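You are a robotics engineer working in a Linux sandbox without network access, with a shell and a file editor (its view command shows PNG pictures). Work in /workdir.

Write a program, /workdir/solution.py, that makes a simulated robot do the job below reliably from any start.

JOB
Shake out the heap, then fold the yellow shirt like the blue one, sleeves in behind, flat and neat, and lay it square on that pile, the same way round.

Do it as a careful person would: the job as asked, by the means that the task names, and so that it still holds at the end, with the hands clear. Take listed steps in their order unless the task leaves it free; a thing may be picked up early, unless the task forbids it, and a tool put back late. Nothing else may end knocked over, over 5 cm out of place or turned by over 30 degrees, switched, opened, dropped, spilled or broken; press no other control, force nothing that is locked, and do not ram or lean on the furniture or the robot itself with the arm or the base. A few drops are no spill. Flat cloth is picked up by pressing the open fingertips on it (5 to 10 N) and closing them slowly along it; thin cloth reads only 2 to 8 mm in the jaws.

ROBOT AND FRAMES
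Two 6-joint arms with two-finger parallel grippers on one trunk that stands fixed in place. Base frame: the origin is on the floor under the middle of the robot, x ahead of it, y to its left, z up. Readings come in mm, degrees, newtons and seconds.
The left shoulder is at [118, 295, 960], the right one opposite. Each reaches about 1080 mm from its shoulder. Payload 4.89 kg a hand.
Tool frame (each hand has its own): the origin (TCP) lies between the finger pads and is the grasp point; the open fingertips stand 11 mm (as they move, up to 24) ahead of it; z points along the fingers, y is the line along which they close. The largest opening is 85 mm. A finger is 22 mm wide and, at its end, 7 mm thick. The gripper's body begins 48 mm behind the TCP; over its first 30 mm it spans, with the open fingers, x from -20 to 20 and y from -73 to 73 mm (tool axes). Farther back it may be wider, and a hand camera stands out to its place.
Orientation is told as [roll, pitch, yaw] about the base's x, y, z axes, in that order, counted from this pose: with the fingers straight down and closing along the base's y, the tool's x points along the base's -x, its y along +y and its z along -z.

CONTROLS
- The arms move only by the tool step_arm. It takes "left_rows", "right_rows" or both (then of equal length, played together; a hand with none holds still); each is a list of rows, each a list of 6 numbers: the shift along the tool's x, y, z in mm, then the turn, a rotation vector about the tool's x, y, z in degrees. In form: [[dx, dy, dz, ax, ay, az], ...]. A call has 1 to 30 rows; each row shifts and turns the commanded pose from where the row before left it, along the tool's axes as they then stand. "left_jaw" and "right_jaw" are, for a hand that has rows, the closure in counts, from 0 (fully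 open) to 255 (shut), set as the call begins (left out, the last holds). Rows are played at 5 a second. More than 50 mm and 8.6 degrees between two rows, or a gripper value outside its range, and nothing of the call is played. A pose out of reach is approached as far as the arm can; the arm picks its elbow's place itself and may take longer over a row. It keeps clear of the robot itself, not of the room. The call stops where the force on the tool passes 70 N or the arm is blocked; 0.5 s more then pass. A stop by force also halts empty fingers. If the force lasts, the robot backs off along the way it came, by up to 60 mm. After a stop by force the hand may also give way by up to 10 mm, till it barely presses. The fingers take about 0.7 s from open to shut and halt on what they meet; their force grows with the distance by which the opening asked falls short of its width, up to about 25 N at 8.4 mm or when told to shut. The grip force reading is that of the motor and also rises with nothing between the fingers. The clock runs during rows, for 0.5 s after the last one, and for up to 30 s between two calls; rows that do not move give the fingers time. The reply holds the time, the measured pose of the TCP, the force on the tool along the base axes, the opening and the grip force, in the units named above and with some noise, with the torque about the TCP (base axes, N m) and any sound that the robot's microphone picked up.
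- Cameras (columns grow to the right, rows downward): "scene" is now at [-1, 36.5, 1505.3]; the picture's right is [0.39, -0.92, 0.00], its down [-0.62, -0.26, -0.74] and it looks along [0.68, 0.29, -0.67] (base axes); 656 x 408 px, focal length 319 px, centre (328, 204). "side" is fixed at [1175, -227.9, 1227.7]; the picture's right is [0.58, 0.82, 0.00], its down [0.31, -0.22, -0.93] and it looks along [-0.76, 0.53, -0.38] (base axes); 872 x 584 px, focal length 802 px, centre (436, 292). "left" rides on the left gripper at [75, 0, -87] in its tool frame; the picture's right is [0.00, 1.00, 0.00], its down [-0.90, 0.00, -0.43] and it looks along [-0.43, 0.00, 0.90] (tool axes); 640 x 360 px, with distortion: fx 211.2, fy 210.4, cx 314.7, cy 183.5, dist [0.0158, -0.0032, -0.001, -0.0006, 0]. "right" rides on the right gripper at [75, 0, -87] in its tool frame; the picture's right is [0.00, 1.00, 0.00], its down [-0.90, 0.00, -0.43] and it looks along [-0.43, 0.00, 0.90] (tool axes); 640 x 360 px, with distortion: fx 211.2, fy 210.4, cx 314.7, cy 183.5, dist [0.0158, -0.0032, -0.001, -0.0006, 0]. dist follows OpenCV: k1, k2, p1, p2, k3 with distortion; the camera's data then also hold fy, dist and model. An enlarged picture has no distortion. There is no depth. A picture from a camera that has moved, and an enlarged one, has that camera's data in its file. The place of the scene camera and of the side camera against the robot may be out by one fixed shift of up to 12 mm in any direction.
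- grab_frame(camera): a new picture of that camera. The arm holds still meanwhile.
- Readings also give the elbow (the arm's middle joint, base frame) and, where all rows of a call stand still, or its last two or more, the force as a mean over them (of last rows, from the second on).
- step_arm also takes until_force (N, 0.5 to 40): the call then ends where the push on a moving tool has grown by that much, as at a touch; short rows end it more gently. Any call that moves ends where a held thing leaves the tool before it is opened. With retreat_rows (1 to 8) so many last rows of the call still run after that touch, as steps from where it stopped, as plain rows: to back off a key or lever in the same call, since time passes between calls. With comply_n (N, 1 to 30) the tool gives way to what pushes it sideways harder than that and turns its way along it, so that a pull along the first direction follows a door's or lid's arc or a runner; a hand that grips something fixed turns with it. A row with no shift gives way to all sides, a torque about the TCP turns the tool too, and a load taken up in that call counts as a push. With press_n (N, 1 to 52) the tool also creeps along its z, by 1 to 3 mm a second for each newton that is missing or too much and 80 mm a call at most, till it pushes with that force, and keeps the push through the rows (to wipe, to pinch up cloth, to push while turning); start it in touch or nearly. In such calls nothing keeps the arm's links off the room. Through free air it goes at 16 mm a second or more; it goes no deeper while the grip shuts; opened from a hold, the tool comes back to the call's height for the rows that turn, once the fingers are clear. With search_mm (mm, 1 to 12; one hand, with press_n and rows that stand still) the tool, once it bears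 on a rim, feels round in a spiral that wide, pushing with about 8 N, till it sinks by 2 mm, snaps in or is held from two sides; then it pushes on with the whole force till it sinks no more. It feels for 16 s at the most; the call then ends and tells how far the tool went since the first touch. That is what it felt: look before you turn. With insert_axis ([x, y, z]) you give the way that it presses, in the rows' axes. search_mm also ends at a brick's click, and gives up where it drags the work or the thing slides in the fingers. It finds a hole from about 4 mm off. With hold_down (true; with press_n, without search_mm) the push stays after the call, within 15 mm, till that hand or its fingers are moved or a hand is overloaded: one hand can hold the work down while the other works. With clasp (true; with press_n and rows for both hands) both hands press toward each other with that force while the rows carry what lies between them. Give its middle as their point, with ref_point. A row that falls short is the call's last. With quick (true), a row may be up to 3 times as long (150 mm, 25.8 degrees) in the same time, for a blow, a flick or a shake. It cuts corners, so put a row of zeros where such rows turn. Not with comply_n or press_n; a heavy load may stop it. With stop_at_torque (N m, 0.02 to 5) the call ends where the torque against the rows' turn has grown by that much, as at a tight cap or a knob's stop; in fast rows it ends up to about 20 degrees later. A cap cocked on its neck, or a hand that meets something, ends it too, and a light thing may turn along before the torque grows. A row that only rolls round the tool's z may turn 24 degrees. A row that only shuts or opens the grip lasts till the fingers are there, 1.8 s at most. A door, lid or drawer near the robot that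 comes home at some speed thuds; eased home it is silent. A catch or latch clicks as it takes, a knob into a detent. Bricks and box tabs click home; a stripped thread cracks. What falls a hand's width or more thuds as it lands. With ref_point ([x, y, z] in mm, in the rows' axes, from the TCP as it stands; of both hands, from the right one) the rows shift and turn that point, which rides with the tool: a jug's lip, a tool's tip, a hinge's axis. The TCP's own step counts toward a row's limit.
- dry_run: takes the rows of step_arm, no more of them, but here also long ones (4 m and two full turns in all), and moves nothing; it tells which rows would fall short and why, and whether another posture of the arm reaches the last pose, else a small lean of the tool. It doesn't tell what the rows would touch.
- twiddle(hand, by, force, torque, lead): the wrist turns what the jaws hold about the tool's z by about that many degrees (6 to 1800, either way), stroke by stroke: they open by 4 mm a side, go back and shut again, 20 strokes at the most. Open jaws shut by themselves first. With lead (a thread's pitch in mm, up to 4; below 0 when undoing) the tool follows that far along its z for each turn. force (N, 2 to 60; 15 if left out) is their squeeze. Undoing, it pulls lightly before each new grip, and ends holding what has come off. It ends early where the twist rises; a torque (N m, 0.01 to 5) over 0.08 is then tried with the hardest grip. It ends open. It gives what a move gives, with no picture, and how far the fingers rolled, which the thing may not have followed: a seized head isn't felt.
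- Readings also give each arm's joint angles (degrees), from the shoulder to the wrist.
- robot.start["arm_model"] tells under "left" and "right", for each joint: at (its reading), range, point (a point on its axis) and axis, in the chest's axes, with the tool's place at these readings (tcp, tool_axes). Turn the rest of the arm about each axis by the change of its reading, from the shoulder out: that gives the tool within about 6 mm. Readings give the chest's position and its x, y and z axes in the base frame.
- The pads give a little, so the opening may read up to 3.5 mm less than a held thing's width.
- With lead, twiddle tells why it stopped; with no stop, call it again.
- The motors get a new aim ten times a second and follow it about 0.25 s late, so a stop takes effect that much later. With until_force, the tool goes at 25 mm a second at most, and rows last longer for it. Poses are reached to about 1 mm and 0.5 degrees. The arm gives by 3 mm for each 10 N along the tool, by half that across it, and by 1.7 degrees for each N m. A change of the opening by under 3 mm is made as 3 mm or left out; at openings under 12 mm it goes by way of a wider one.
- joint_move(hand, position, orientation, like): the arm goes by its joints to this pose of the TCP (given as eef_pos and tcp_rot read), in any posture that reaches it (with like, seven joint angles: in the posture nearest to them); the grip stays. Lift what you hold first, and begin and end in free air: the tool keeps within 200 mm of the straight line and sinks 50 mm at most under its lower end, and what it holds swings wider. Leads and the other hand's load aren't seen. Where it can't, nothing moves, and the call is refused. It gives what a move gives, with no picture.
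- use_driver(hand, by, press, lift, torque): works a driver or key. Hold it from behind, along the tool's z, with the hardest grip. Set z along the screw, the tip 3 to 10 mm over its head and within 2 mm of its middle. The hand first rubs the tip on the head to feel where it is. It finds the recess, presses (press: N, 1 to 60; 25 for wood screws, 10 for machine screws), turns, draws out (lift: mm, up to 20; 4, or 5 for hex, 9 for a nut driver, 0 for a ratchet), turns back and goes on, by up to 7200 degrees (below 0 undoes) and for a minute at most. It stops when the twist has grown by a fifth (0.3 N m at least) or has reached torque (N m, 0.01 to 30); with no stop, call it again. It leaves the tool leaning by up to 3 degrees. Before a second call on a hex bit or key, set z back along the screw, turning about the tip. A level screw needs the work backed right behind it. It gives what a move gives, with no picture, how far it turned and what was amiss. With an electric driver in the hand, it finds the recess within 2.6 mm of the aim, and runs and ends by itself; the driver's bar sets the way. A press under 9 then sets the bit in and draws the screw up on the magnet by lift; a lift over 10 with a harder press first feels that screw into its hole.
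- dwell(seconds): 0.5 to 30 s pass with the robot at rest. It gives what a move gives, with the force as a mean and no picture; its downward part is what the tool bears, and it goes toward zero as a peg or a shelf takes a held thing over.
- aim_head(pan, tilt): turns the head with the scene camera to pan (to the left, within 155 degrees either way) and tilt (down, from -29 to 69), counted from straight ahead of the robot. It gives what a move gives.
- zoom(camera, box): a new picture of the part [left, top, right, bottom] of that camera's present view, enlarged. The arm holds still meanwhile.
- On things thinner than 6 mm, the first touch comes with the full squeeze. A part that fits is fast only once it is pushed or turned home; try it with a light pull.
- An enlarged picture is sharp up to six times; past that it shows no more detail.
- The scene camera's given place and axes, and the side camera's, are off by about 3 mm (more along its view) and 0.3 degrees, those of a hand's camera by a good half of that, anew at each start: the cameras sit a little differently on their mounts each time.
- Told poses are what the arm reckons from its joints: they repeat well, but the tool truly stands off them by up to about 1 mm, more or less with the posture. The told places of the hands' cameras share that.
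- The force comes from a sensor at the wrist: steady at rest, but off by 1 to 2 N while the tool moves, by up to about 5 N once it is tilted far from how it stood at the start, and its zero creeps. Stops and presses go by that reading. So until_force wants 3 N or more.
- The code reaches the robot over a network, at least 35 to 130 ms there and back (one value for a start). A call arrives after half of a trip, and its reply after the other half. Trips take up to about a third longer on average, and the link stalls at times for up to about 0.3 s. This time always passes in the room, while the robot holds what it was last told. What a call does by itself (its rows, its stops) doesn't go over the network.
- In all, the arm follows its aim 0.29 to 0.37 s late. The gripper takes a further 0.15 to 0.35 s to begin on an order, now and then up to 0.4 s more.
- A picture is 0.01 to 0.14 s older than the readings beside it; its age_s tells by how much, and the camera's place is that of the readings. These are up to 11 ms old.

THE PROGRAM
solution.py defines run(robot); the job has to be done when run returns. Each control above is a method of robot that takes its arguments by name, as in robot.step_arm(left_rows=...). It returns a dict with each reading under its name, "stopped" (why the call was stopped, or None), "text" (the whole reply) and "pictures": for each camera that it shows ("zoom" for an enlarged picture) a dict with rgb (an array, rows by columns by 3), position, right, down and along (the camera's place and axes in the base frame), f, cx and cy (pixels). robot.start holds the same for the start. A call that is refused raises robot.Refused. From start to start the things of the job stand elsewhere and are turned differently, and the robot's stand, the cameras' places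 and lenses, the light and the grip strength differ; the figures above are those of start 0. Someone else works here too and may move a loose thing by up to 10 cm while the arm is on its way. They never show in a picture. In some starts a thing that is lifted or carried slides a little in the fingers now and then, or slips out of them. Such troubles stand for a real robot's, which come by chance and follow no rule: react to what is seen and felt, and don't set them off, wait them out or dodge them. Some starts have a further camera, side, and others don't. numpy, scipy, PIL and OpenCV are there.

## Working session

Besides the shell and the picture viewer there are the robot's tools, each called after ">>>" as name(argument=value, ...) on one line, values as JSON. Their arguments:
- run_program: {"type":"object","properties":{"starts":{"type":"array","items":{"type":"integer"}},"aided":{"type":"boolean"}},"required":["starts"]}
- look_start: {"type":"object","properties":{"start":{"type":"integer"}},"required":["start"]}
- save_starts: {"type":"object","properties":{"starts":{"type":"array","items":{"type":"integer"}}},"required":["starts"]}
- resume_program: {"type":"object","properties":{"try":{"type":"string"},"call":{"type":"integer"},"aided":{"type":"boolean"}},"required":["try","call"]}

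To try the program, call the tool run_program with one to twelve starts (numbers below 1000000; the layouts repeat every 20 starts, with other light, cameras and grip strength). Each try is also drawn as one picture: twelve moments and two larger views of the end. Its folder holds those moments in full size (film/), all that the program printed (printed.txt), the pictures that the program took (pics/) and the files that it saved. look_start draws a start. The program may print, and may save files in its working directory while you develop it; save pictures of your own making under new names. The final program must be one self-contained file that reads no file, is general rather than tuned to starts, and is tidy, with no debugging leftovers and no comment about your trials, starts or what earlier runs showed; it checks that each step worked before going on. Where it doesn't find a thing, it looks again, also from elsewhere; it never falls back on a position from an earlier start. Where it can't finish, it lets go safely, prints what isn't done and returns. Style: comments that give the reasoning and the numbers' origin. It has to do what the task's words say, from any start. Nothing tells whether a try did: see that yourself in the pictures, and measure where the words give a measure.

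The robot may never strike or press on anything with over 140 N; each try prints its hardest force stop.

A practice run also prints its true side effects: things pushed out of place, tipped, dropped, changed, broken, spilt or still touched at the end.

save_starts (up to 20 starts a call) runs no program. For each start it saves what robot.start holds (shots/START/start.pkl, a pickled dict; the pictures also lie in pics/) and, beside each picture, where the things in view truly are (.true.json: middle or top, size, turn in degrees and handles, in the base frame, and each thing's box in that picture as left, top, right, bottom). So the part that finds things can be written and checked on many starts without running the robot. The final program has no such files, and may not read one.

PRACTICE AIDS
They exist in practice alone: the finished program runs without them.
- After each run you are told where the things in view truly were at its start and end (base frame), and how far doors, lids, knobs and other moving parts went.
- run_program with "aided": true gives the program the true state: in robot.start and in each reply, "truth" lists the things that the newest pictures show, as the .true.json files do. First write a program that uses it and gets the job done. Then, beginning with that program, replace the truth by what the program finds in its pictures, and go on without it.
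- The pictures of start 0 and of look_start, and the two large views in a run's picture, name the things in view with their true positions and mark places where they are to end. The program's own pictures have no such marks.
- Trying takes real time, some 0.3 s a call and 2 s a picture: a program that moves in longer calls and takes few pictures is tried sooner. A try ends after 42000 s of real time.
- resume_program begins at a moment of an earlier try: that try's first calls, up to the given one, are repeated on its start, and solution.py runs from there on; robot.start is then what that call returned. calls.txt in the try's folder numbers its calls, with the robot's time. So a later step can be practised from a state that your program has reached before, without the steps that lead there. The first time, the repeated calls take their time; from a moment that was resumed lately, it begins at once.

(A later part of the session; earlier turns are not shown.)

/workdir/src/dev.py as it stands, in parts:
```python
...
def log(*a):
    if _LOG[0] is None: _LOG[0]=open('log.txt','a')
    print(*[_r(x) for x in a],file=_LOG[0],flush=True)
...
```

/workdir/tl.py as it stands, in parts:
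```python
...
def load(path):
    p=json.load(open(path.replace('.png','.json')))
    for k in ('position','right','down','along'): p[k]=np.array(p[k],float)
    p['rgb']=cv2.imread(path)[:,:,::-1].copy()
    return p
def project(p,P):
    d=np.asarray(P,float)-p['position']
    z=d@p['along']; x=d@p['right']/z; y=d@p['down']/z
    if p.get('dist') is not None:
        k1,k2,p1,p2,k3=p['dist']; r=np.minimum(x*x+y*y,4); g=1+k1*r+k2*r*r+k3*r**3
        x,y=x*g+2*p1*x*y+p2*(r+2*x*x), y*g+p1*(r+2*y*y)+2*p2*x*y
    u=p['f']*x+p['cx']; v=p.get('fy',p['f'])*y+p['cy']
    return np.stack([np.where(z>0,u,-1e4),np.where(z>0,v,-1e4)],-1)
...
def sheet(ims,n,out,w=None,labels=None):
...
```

```bash
cd /workdir && ls runs/010_start0/pics | grep png | tr '\n' ' '; echo; grep "^#" runs/010_start0/log.txt | awk '{print}' | cut -c1-230 | sed -n '20,93p' | sed -e "s/'//g" | cut -c1-200
```

```text
000_left.png 000_right.png 000_scene.png 000_side.png 003_scene.png 005_left.png 007_scene.png 009_scene.png 014_right.png 019_right.png 021_scene.png 023_left.png 030_zoom.png 031_right.png 039_zoom.png 040_left.png 046_zoom.png 047_left.png 054_zoom.png 059_left.png 066_zoom.png 071_left.png 078_zoom.png 083_left.png 090_zoom.png 094_left.png 101_zoom.png 105_left.png 111_zoom.png 116_left.png 
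#20 take_cuffs>lift_heap>look_down>go step 4 {quick: True, left_jaw: 0} t=27.5 real=95 | l [807, 327, 1036] [0, 10, -20] F[-0.1, 0.1, -0.2] w85.3 | r [539, -230, 1104] [0, 0, 30] F[0.1, -0.1, 0.2] w85
#21 take_cuffs>lift_heap>look_down grab  {camera: left} t=None real=97 
#22 take_cuffs>lift_heap>go step 2 {quick: True, left_jaw: 129} t=30.4 real=104 | l [756, 335, 844] [0, 0, -20] F[0.2, 0.0, -0.2] w42.4 | r [539, -230, 1104] [0, 0, 30] F[0.3, 0.0, -0.1] w85.3 
#23 take_cuffs>lift_heap step 3 {} t=31.8 real=149 | l [757, 335, 776] [0, 0, -20] F[0.2, 0.3, 1.7] w42.4 
#24 take_cuffs>lift_heap>grip step 5 {left_jaw: 255} t=35.2 real=401 | l [756, 335, 775] [0, 0, -20] F[0.3, 0.5, 2.0] w8.1 
#25 take_cuffs>lift_heap step 13 {quick: True, right_jaw: 0} t=38.6 real=633 | l [699, 79, 1589] [0, -75, -24] F[2.5, 0.2, 2.2] w7.5 | r [608, -48, 1251] [-1, -72, 56] F[0.4, -1.1, 1.4] w85.3 
#26 take_cuffs>take_lowest zoom  {camera: scene} t=None real=640 
#27 take_cuffs>take_lowest grab  {camera: right} t=None real=648 
#28 take_cuffs>take_lowest step 4 {} t=41.3 real=760 | r [712, 52, 1277] [0, -72, 55] F[0.5, -0.8, 1.5] w85.3 
#29 take_cuffs>take_lowest>grip step 6 {right_jaw: 255} t=44.7 real=924 | r [712, 52, 1277] [0, -72, 55] F[0.5, -1.1, 1.6] w2.3 
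#30 take_cuffs>hand_over step 6 {quick: True} t=47.6 real=1093 | l [707, 452, 1269] [0, -45, -50] F[1.8, 0.6, 1.4] w7.3 | r [697, 199, 1331] [-4, -85, 44] F[1.5, -1.2, 1.0] w2.3 
#31 take_cuffs>hand_over>grip step 3 {left_jaw: 0} t=50.6 real=1254 | l [706, 454, 1269] [0, -45, -50] F[1.5, 0.4, 2.0] w85.3 
#32 take_cuffs>hand_over step 12 {quick: True} t=54.7 real=1425 | l [555, 139, 940] [0, -72, -22] F[2.3, 0.7, 3.2] w85.3 | r [701, 80, 1590] [3, -85, 37] F[1.1, -0.8, 0.9] w2.3 
#33 take_cuffs>take_lowest zoom  {camera: scene} t=None real=1432 
#34 take_cuffs>take_lowest grab  {camera: left} t=None real=1438 
#35 take_cuffs>take_lowest step 5 {} t=56.7 real=1512 | l [737, 107, 902] [0, -72, -22] F[2.0, 0.8, 2.8] w85.3 
#36 take_cuffs>take_lowest>grip step 6 {left_jaw: 255} t=59.7 real=1664 | l [737, 107, 902] [0, -72, -22] F[1.8, 0.9, 2.7] w0.0 
#37 take_cuffs>take_lowest step 8 {left_jaw: 0} t=62.1 real=1751 | l [556, 140, 953] [0, -72, -22] F[2.5, 0.7, 2.8] w85.3 
#38 take_cuffs>take_lowest zoom  {camera: scene} t=None real=1757 
#39 take_cuffs>take_lowest grab  {camera: left} t=None real=1763 
#40 take_cuffs>take_lowest step 5 {} t=64.1 real=1824 | l [750, 70, 896] [0, -72, -22] F[2.0, 0.8, 3.0] w85.3 
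#41 take_cuffs>take_lowest>grip step 6 {left_jaw: 255} t=67.5 real=1987 | l [751, 69, 896] [0, -72, -22] F[2.2, 0.6, 3.2] w2.3 
#42 shake_out>carry step 8 {quick: True} t=70.0 real=2257 | l [675, 562, 1246] [0, -45, -35] F[1.9, 0.0, 1.5] w2.3 | r [679, -162, 1246] [0, -45, 50] F[-0.2, 0.4, 0.9] w2.3 
#43 shake_out>snap step 12 {quick: True} t=73.2 real=2438 | l [676, 562, 1246] [0, -45, -35] F[1.7, -0.2, 2.1] w2.3 | r [680, -162, 1247] [0, -45, 50] F[0.1, 0.2, 0.8] w2.3 
#44 shake_out zoom  {camera: scene} t=None real=2449 
#45 lay_by_cuffs>carry step 15 {quick: True} t=77.1 real=2652 | l [929, 606, 833] [0, 0, -35] F[0.0, 0.4, 0.2] w2.3 | r [922, 84, 831] [0, -30, 50] F[-0.2, -1.1, 0.4] w2.3 
#46 lay_by_cuffs>grip step 3 {left_jaw: 0, right_jaw: 0} t=79.5 real=2760 | l [930, 606, 833] [0, 0, -35] F[0.1, 0.5, -0.1] w85.3 | r [922, 84, 830] [0, -30, 50] F[0.0, -0.7, 0.2] w84.8 
#47 lay_face_down>take_hem>look_down>go step 5 {quick: True, left_jaw: 0} t=81.4 real=2825 | l [769, 349, 1062] [0, 9, 0] F[-0.2, 0.4, 0.0] w85.3 | r [539, -228, 1104] [0, 0, 30] F[0.0, 0.0, -0.3] w84
#48 lay_face_down>take_hem>look_down grab  {camera: left} t=None real=2827 
#49 lay_face_down>take_hem>pinch>go step 6 {quick: True, left_jaw: 123, right_jaw: 123} t=83.8 real=2834 | l [657, 446, 768] [0, 0, 91] F[-0.2, 0.9, 0.2] w44.5 | r [659, 237, 768] [0, 0, 90] F[0.1, -0
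#50 lay_face_down>take_hem>pinch step 2 {} t=85.2 real=2873 | l [658, 446, 754] [-1, 0, 91] F[0.0, 0.4, 5.5] w44.7 | r [660, 234, 753] [0, 0, 91] F[-0.8, -0.1, 4.3] w43.9 
#51 lay_face_down>take_hem>pinch step 2 {press_n: 7, left_jaw: 255, right_jaw: 255} t=87.2 real=2979 | l [658, 447, 756] [-1, 0, 91] F[1.4, 1.2, 6.5] w3.6 | r [661, 234, 756] [0, 0, 91] F[0.9, 0.1, 7.
#52 lay_face_down>carry step 13 {quick: True} t=90.5 real=3123 | l [704, 326, 1292] [0, 0, 90] F[0.2, 0.4, -0.3] w3.6 | r [696, 105, 1290] [-16, -23, 96] F[-0.3, -0.7, -0.4] w3.9 
#53 lay_face_down zoom  {camera: scene} t=None real=3131 
#54 lay_face_down>carry step 14 {quick: True} t=94.4 real=3289 | l [794, 165, 769] [0, 0, 0] F[0.0, 0.7, -0.1] w3.1 | r [581, 168, 767] [0, -6, 0] F[0.4, 0.2, 0.2] w3.6 
#55 lay_face_down>let_go>grip step 2 {left_jaw: 165, right_jaw: 165} t=96.2 real=3351 | l [795, 166, 768] [0, 0, 0] F[0.2, 0.6, -0.1] w30.4 | r [581, 168, 767] [0, -6, 0] F[0.4, -0.2, 0.3] w29.6 
#56 lay_face_down>take_hem>look_down>go step 6 {quick: True, left_jaw: 0} t=98.1 real=3363 | l [689, 170, 1062] [0, 9, -90] F[-0.4, 0.3, -0.6] w85.3 | r [541, -230, 1104] [0, 0, 30] F[0.1, -0.2, -0.4]
#57 lay_face_down>take_hem>look_down grab  {camera: left} t=None real=3365 
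#58 lay_face_down>take_hem>pinch>go step 9 {quick: True, left_jaw: 123, right_jaw: 123} t=101.9 real=3403 | l [568, 176, 770] [0, -18, -1] F[0.6, 0.7, 0.6] w44.5 | r [790, 172, 769] [0, 18, 179] F[0.2
#59 lay_face_down>take_hem>pinch step 2 {} t=103.1 real=3431 | l [568, 176, 755] [0, -18, -1] F[0.6, 0.1, 2.1] w44.5 | r [790, 172, 756] [0, 18, 179] F[-0.4, -0.6, 4.5] w43.9 
#60 lay_face_down>take_hem>pinch step 2 {press_n: 7, left_jaw: 255, right_jaw: 255} t=105.3 real=3525 | l [569, 176, 757] [0, -18, -1] F[0.3, 1.4, 8.8] w3.9 | r [790, 173, 757] [0, 18, 179] F[0.4, 0.4
#61 lay_face_down>carry step 17 {quick: True} t=109.4 real=3749 | l [698, 333, 1292] [0, 0, -90] F[0.1, -0.9, -0.2] w3.9 | r [695, 100, 1289] [-16, -23, 96] F[0.2, 1.0, -0.4] w3.6 
#62 lay_face_down zoom  {camera: scene} t=None real=3755 
#63 lay_face_down>carry step 18 {quick: True} t=115.4 real=3983 | l [998, 276, 768] [15, 0, -110] F[0.1, 0.2, 0.8] w3.9 | r [920, 64, 766] [-16, -18, 75] F[-0.3, 0.0, 1.1] w3.6 
#64 lay_face_down>let_go>grip step 2 {left_jaw: 165, right_jaw: 165} t=117.0 real=4047 | l [998, 276, 768] [15, 0, -110] F[0.3, 0.5, 0.8] w29.9 | r [920, 64, 766] [-16, -18, 75] F[-0.1, -0.6, 0.3] w29
#65 flat>look_down>go step 6 {quick: True, left_jaw: 0} t=119.0 real=4096 | l [744, 250, 1176] [0, 6, -20] F[-0.2, 0.7, -0.7] w85.3 | r [539, -230, 1103] [0, -1, 30] F[0.5, -0.4, -0.3] w29.6 
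#66 flat>look_down grab  {camera: left} t=None real=4098 
#67 sleeve>fold>pinch>go step 4 {quick: True, left_jaw: 75} t=120.8 real=4102 | l [620, 195, 766] [0, 0, -36] F[-0.3, 0.7, 0.0] w60.1 | r [539, -230, 1103] [0, 0, 30] F[-0.2, -0.8, 0.0] w29.6 
#68 sleeve>fold>pinch step 2 {} t=121.9 real=4131 | l [621, 196, 750] [0, 0, -36] F[-0.6, 0.7, 2.4] w60.3 
#69 sleeve>fold>pinch step 2 {press_n: 7, left_jaw: 255} t=127.9 real=4361 | l [621, 195, 755] [0, 0, -37] F[0.6, -0.7, 6.3] w4.7 
#70 sleeve step 16 {} t=131.9 real=4514 | l [843, 318, 852] [0, 0, -16] F[-0.1, 0.4, 0.0] w4.7 
#71 sleeve>peek zoom  {camera: scene} t=None real=4520 
#72 sleeve step 5 {} t=133.9 real=4585 | l [853, 171, 774] [0, 0, -16] F[-0.3, 0.9, -0.1] w4.7 
#73 sleeve>let_go>grip step 2 {left_jaw: 135} t=135.9 real=4645 | l [853, 171, 774] [0, 0, -16] F[-0.2, 0.5, 0.2] w39.5 
#74 flat>look_down>go step 4 {quick: True, left_jaw: 0} t=138.1 real=4672 | l [741, 227, 1175] [0, 7, -16] F[-0.3, 0.7, -0.8] w85.3 | r [539, -230, 1102] [0, 0, 30] F[-0.3, -0.4, -0.2] w29.6 
#75 flat>look_down grab  {camera: left} t=None real=4674 
#76 sleeve>fold>pinch>go step 4 {quick: True, left_jaw: 75} t=140.1 real=4679 | l [687, 453, 766] [0, 0, -50] F[0.0, 0.3, -0.2] w60.3 | r [539, -230, 1102] [0, 0, 30] F[-0.4, -0.2, -0.3] w29.6 
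#77 sleeve>fold>pinch step 2 {} t=141.2 real=4683 | l [687, 453, 749] [0, 0, -50] F[0.0, 0.7, -0.1] w60.3 
#78 sleeve>fold>pinch step 2 {press_n: 7, left_jaw: 255} t=143.6 real=4741 | l [687, 453, 754] [0, 0, -50] F[-0.9, 0.2, 7.6] w3.9 
#79 sleeve step 16 {} t=147.6 real=4888 | l [782, 98, 850] [0, 0, -16] F[0.1, 0.5, 0.3] w3.9 
#80 sleeve>peek zoom  {camera: scene} t=None real=4895 
#81 sleeve step 5 {} t=149.5 real=4968 | l [868, 220, 777] [0, 0, -15] F[0.0, 0.2, -0.4] w3.9 
#82 sleeve>let_go>grip step 2 {left_jaw: 135} t=151.3 real=5028 | l [868, 220, 777] [0, 0, -15] F[0.1, 0.7, -0.4] w40.0 
#83 flat>look_down>go step 4 {quick: True, left_jaw: 0} t=153.5 real=5082 | l [739, 228, 1176] [0, 6, -15] F[-0.1, 0.6, -0.2] w85.3 | r [539, -230, 1102] [0, 0, 30] F[-0.2, -0.3, -0.2] w29.6 
#84 flat>look_down grab  {camera: left} t=None real=5084 
#85 tuck>fold>pinch>go step 4 {quick: True, left_jaw: 135} t=155.4 real=5101 | l [910, 55, 769] [0, -6, -15] F[0.1, 0.6, 0.8] w39.5 | r [539, -231, 1102] [0, 0, 30] F[-0.7, -0.4, 0.1] w29.6 
#86 tuck>fold>pinch step 2 {} t=156.6 real=5139 | l [911, 55, 757] [0, -6, -15] F[-0.8, 0.4, 4.7] w40.0 
#87 tuck>fold>pinch step 2 {press_n: 7, left_jaw: 255} t=158.3 real=5214 | l [912, 55, 758] [0, -6, -16] F[0.2, 1.5, 7.0] w4.7 
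#88 tuck step 6 {} t=160.4 real=5308 | l [930, 130, 775] [-45, -4, -11] F[1.3, 0.9, 1.2] w4.4 
#89 tuck>peek zoom  {camera: scene} t=None real=5313 
#90 tuck>let_go>grip step 2 {left_jaw: 189} t=162.1 real=5362 | l [930, 130, 775] [-45, -4, -11] F[1.3, 0.9, 1.6] w21.6 
#91 tuck step 2 {} t=163.3 real=5392 | l [936, 160, 778] [-46, -8, -7] F[1.5, 0.8, 1.3] w21.6 
#92 flat>look_down>go step 4 {quick: True, left_jaw: 0} t=165.7 real=5415 | l [741, 228, 1173] [0, 6, -15] F[-0.6, 0.7, -0.2] w85.3 | r [539, -230, 1103] [0, 0, 30] F[-0.5, 0.0, 0.1] w29.6 
#93 flat>look_down grab  {camera: left} t=None real=5417 
```

```bash
cd /workdir && cat > flats.py <<'EOF'
from tl import *
import sys,re,ast
def lv(h): return np.array([np.cos(np.radians(h)),np.sin(np.radians(h)),0])
def rect(p,hem,hd,z=733,a0=-40,a1=480,w=250,s=1.5,ticks=True):
    A,T=np.meshgrid(np.arange(a0,a1,s),np.arange(w,-w,-s),indexing='ij')
    P=np.array([hem[0],hem[1],z])-A[...,None]*lv(hd)+T[...,None]*lv(hd+90)
    uv=project(p,P).astype(np.float32)
    im=cv2.remap(np.ascontiguousarray(p['rgb'][:,:,::-1]),uv[...,0],uv[...,1],cv2.INTER_CUBIC)
    if ticks:
        for a in range(0,a1,100):
            for t in (-92,0,92): cv2.drawMarker(im,(int((w-t)/s),int((a-a0)/s)),(255,0,0),0,4)
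    return im
def frame_of(d):
    for l in open(d+'/log.txt'):
        m=re.match(r'frame (\[.*?\]) (\S+)',l)
        if m: return ast.literal_eval(m[1]),float(m[2])
def pics(d,cam): return sorted(glob.glob(f'{d}/pics/*_{cam}.png'))
def nflat(d,key='flat>look_down grab'): return sum(key in l for l in open(d+'/log.txt'))
EOF
python3 -c "
from flats import *
ims=[];L=[]
for s in (0,13,2,12,3,4,6,7,10,9,11):
    d=f'runs/010_start{s}'; hem,hd=frame_of(d); n=nflat(d)
    ims.append(rect(load(pics(d,'left')[-n]),hem,hd,s=1.4)); L.append(s)
ims.append(rect(load(pics('runs/010_start1','left')[-1]),(950,300),0,w=380,s=2.13)); L.append(1)
sheet(ims,4,'v/a.png',labels=L)
"
```

```text
(no output)
```

View /workdir/v/a.png

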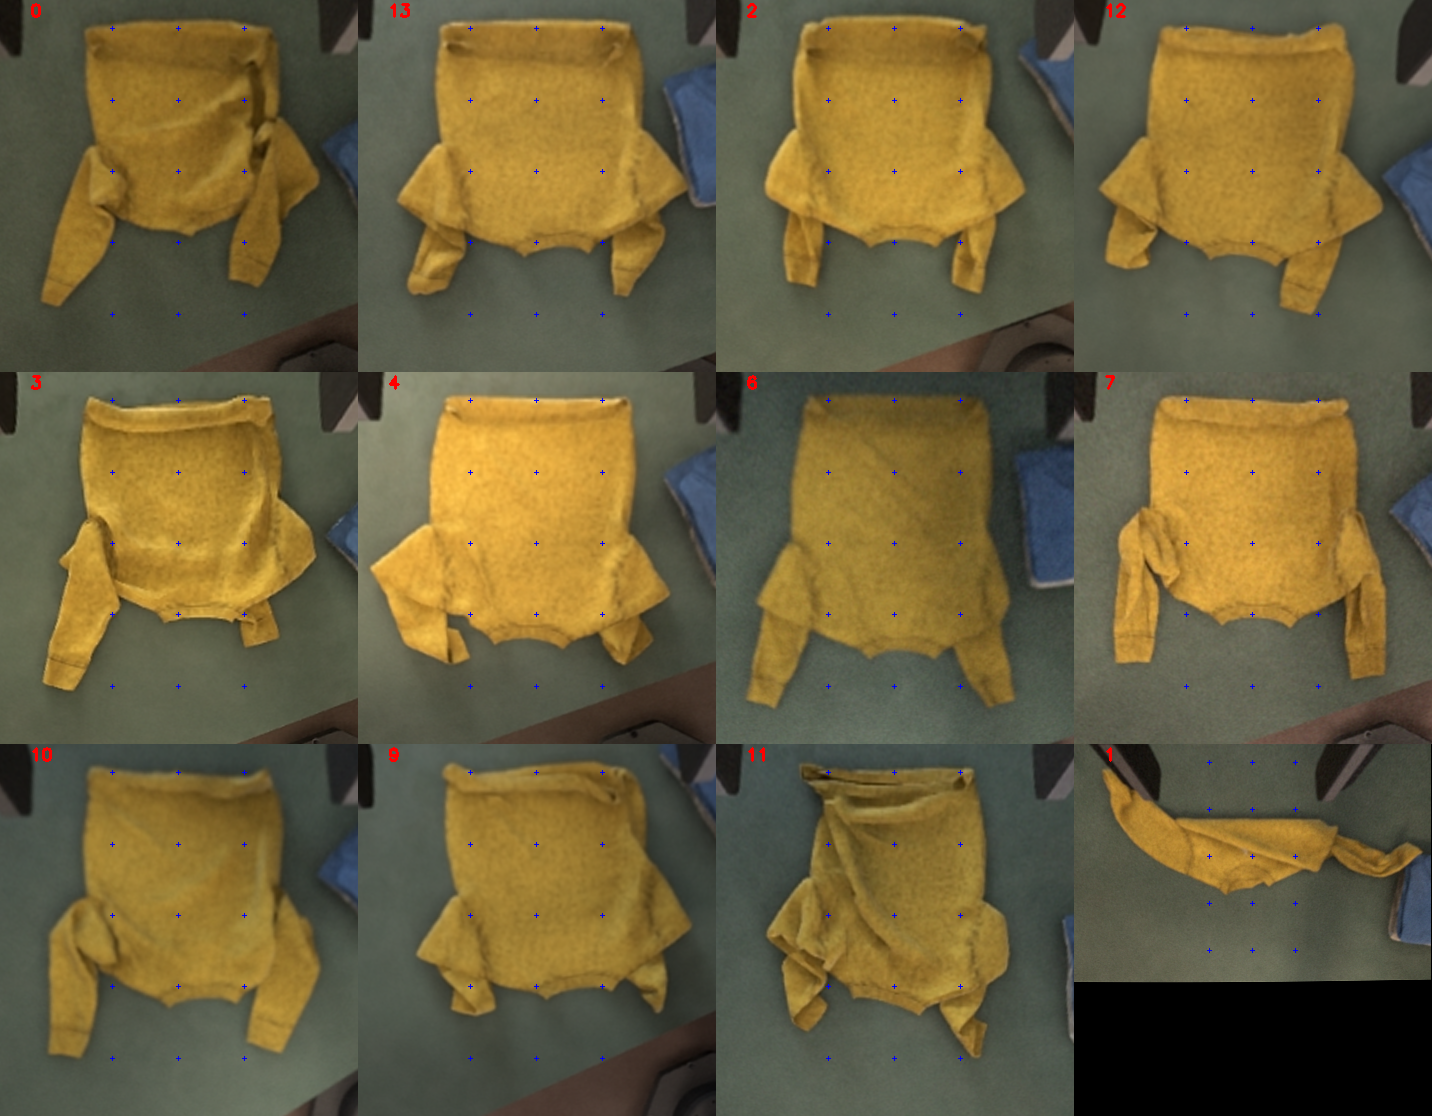

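```bash
cd /workdir && python3 -c "
from flats import *
for name,ss in (('a',(0,13,3,6)),('b',(2,12,10,4)),('c',(7,9,11))):
  ims=[];L=[]
  for s in ss:
    d=f'runs/010_start{s}'; hem,hd=frame_of(d); n=nflat(d)
    P=pics(d,'left')[-n+1:]
    row=[rect(load(p),hem,hd,a1=420,w=220,s=1.4) for p in P]
    row+= [row[0]*0]*(4-len(row)); ims+=row[:4]; L+=[s]*4
  sheet(ims,4,f'v/{name}.png',labels=L)
"
```

```text
(no output)
```

View /workdir/v/a.png

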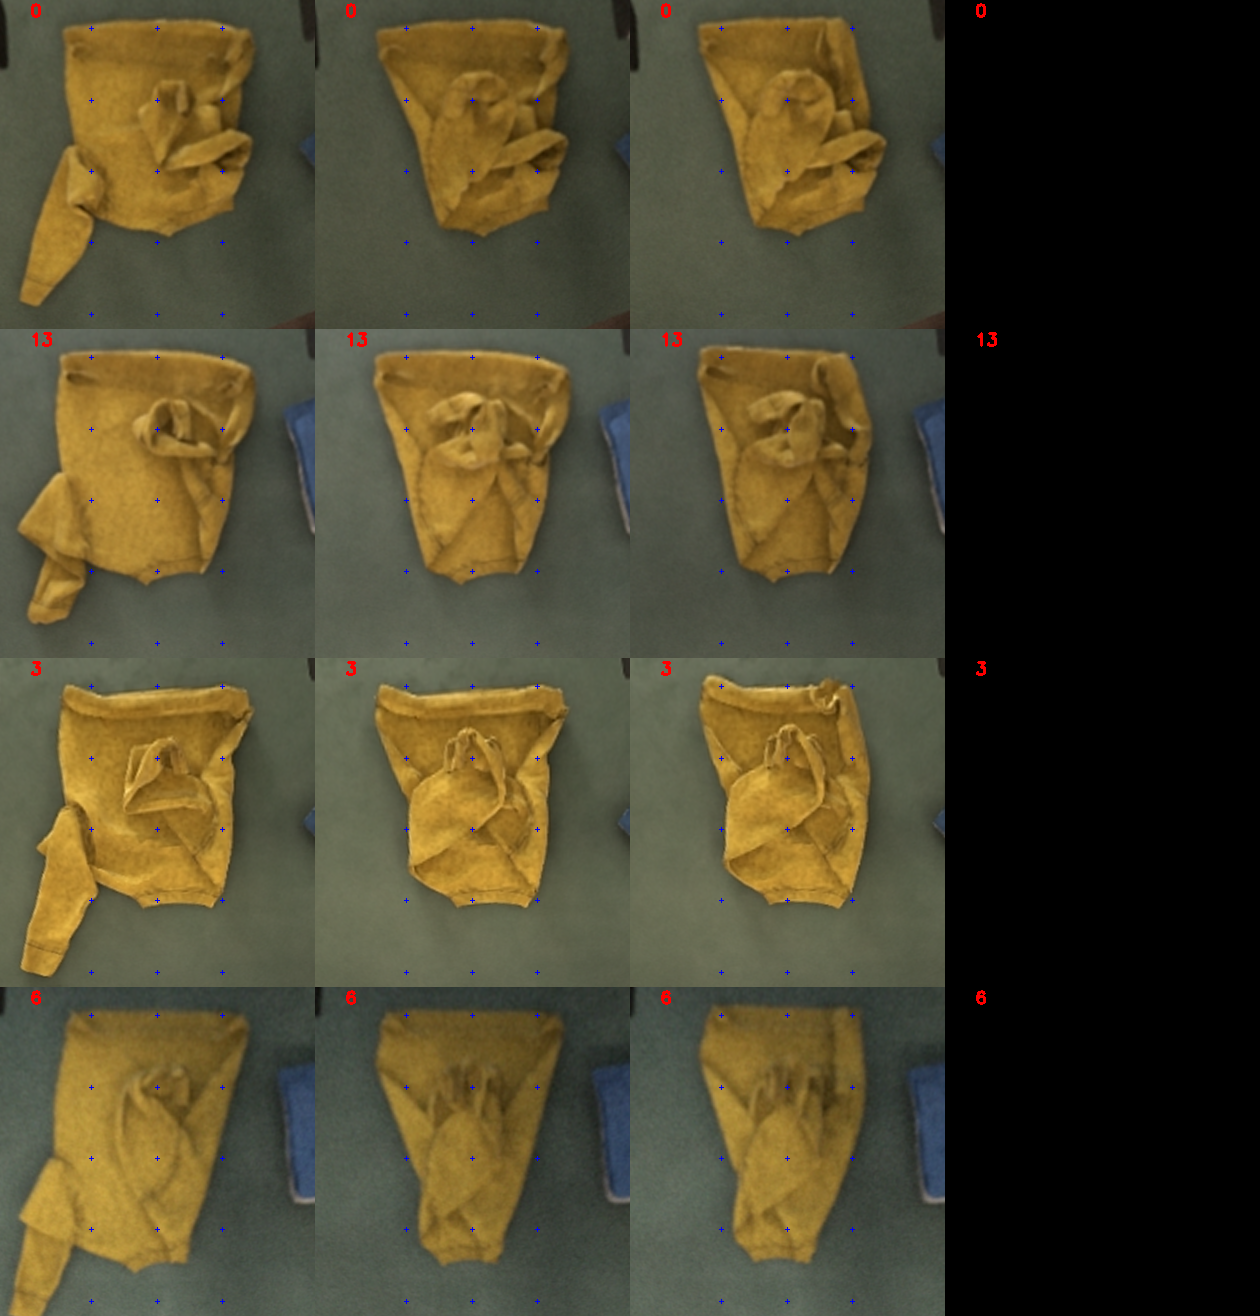

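View /workdir/v/b.png

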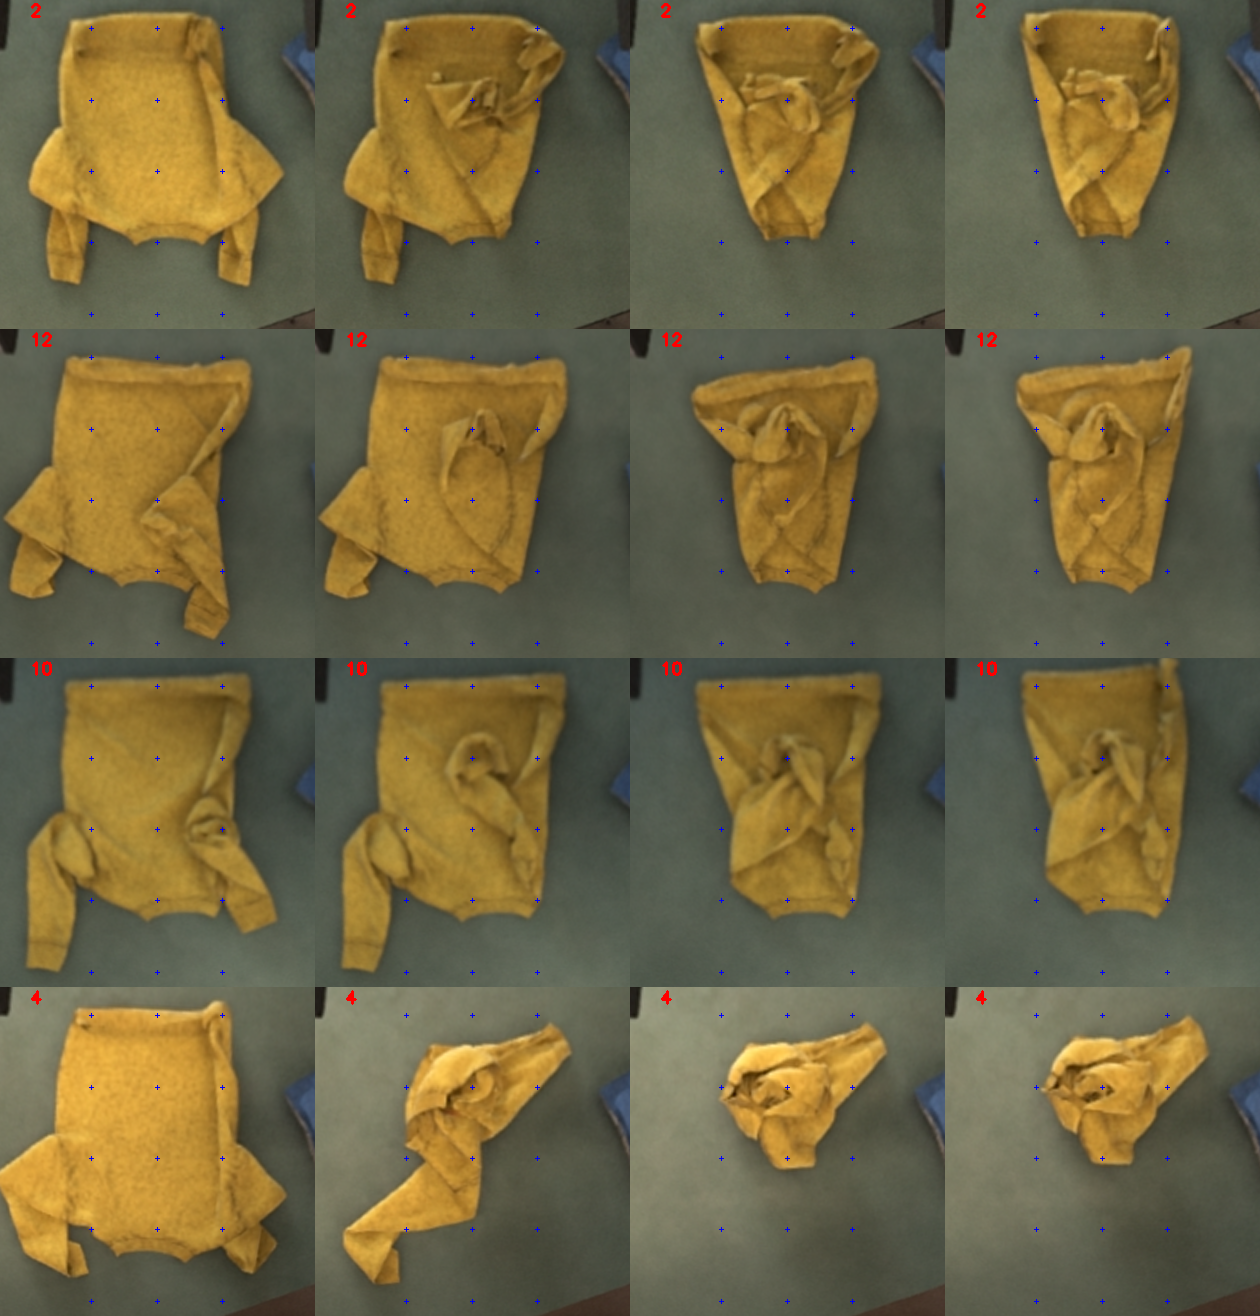

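View /workdir/v/a.png

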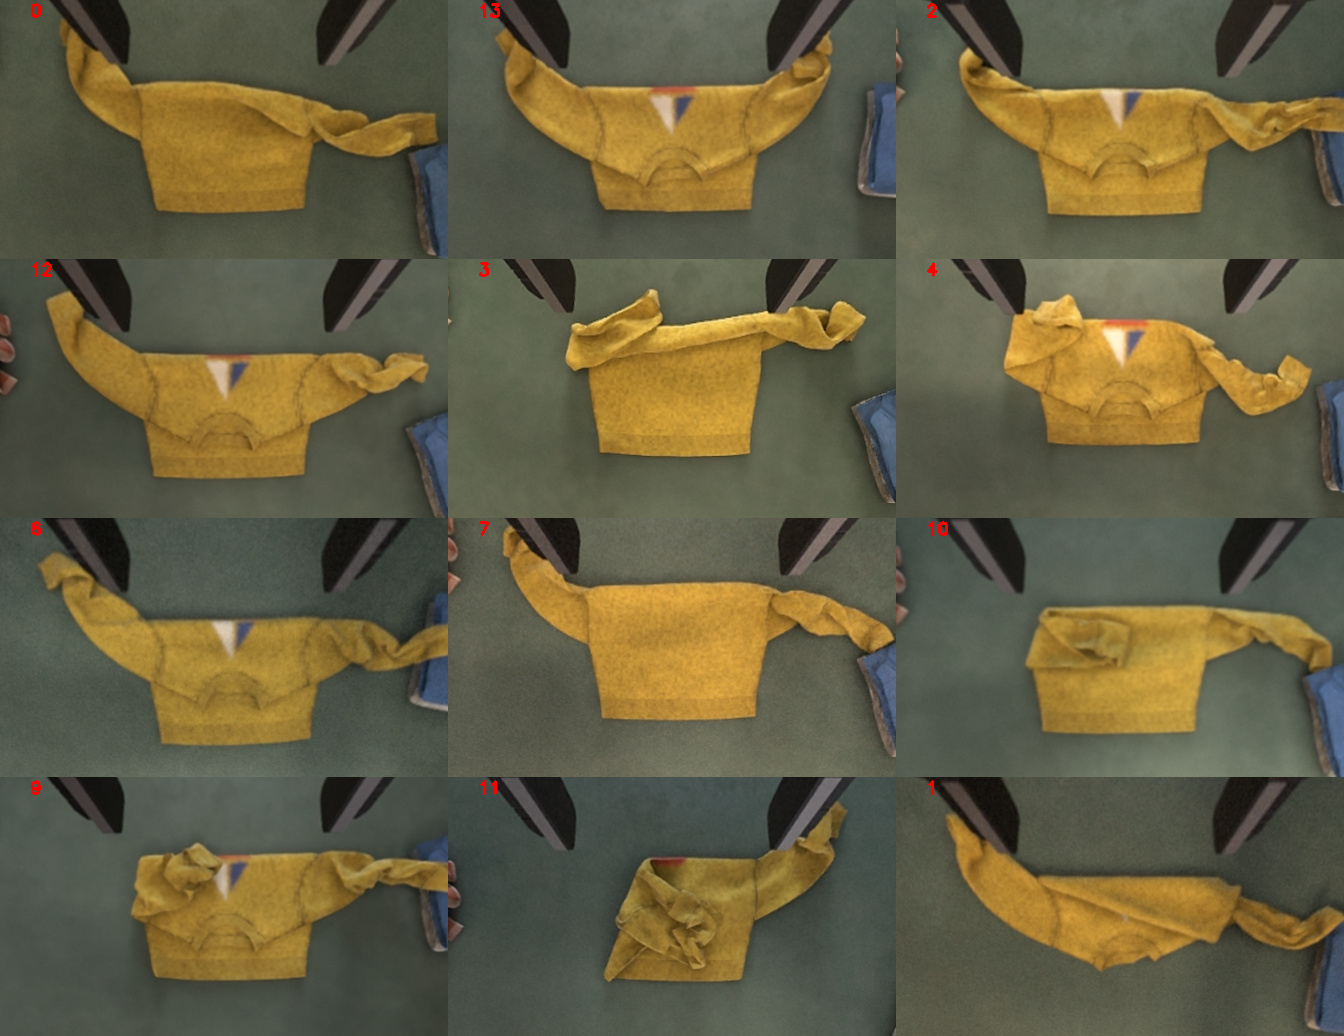

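```bash
cd /workdir && python3 -c "
from flats import *
ims=[];L=[]
for s in (0,13,2,12,3,4,6,7,10,9):
    d=f'runs/010_start{s}'; n=nflat(d)
    h=[l for l in open(d+'/log.txt') if l.startswith('hem')][1]; a,b=[np.array(ast.literal_eval(x)) for x in re.findall(r'\[.*?\]',h)]
    p=load(pics(d,'left')[-n-1]); ims.append(rect(p,(a+b)/2,-90,a1=450,w=240,s=1.7)); L.append(s)
for s in (0,13,2,12,3,4,6,7,10,9):
    d=f'runs/010_start{s}'; n=nflat(d,'peek zoom')
    im=cv2.imread(pics(d,'zoom')[-n-2]); ims.append(cv2.resize(im,(283,289),interpolation=cv2.INTER_AREA)); L.append(s)
sheet(ims,5,'v/a.png',labels=L)
"; python3 - <<'EOF'
import pkgutil; print([m.name for m in pkgutil.iter_modules() if 'site-packages' in str(getattr(m.module_finder,'path',''))])
EOF
```

```text
['OpenGL', 'PIL', 'absl', 'etils', 'fsspec', 'glfw', 'importlib_resources', 'mujoco', 'numpy', 'scipy', 'typing_extensions', 'zipp']
```

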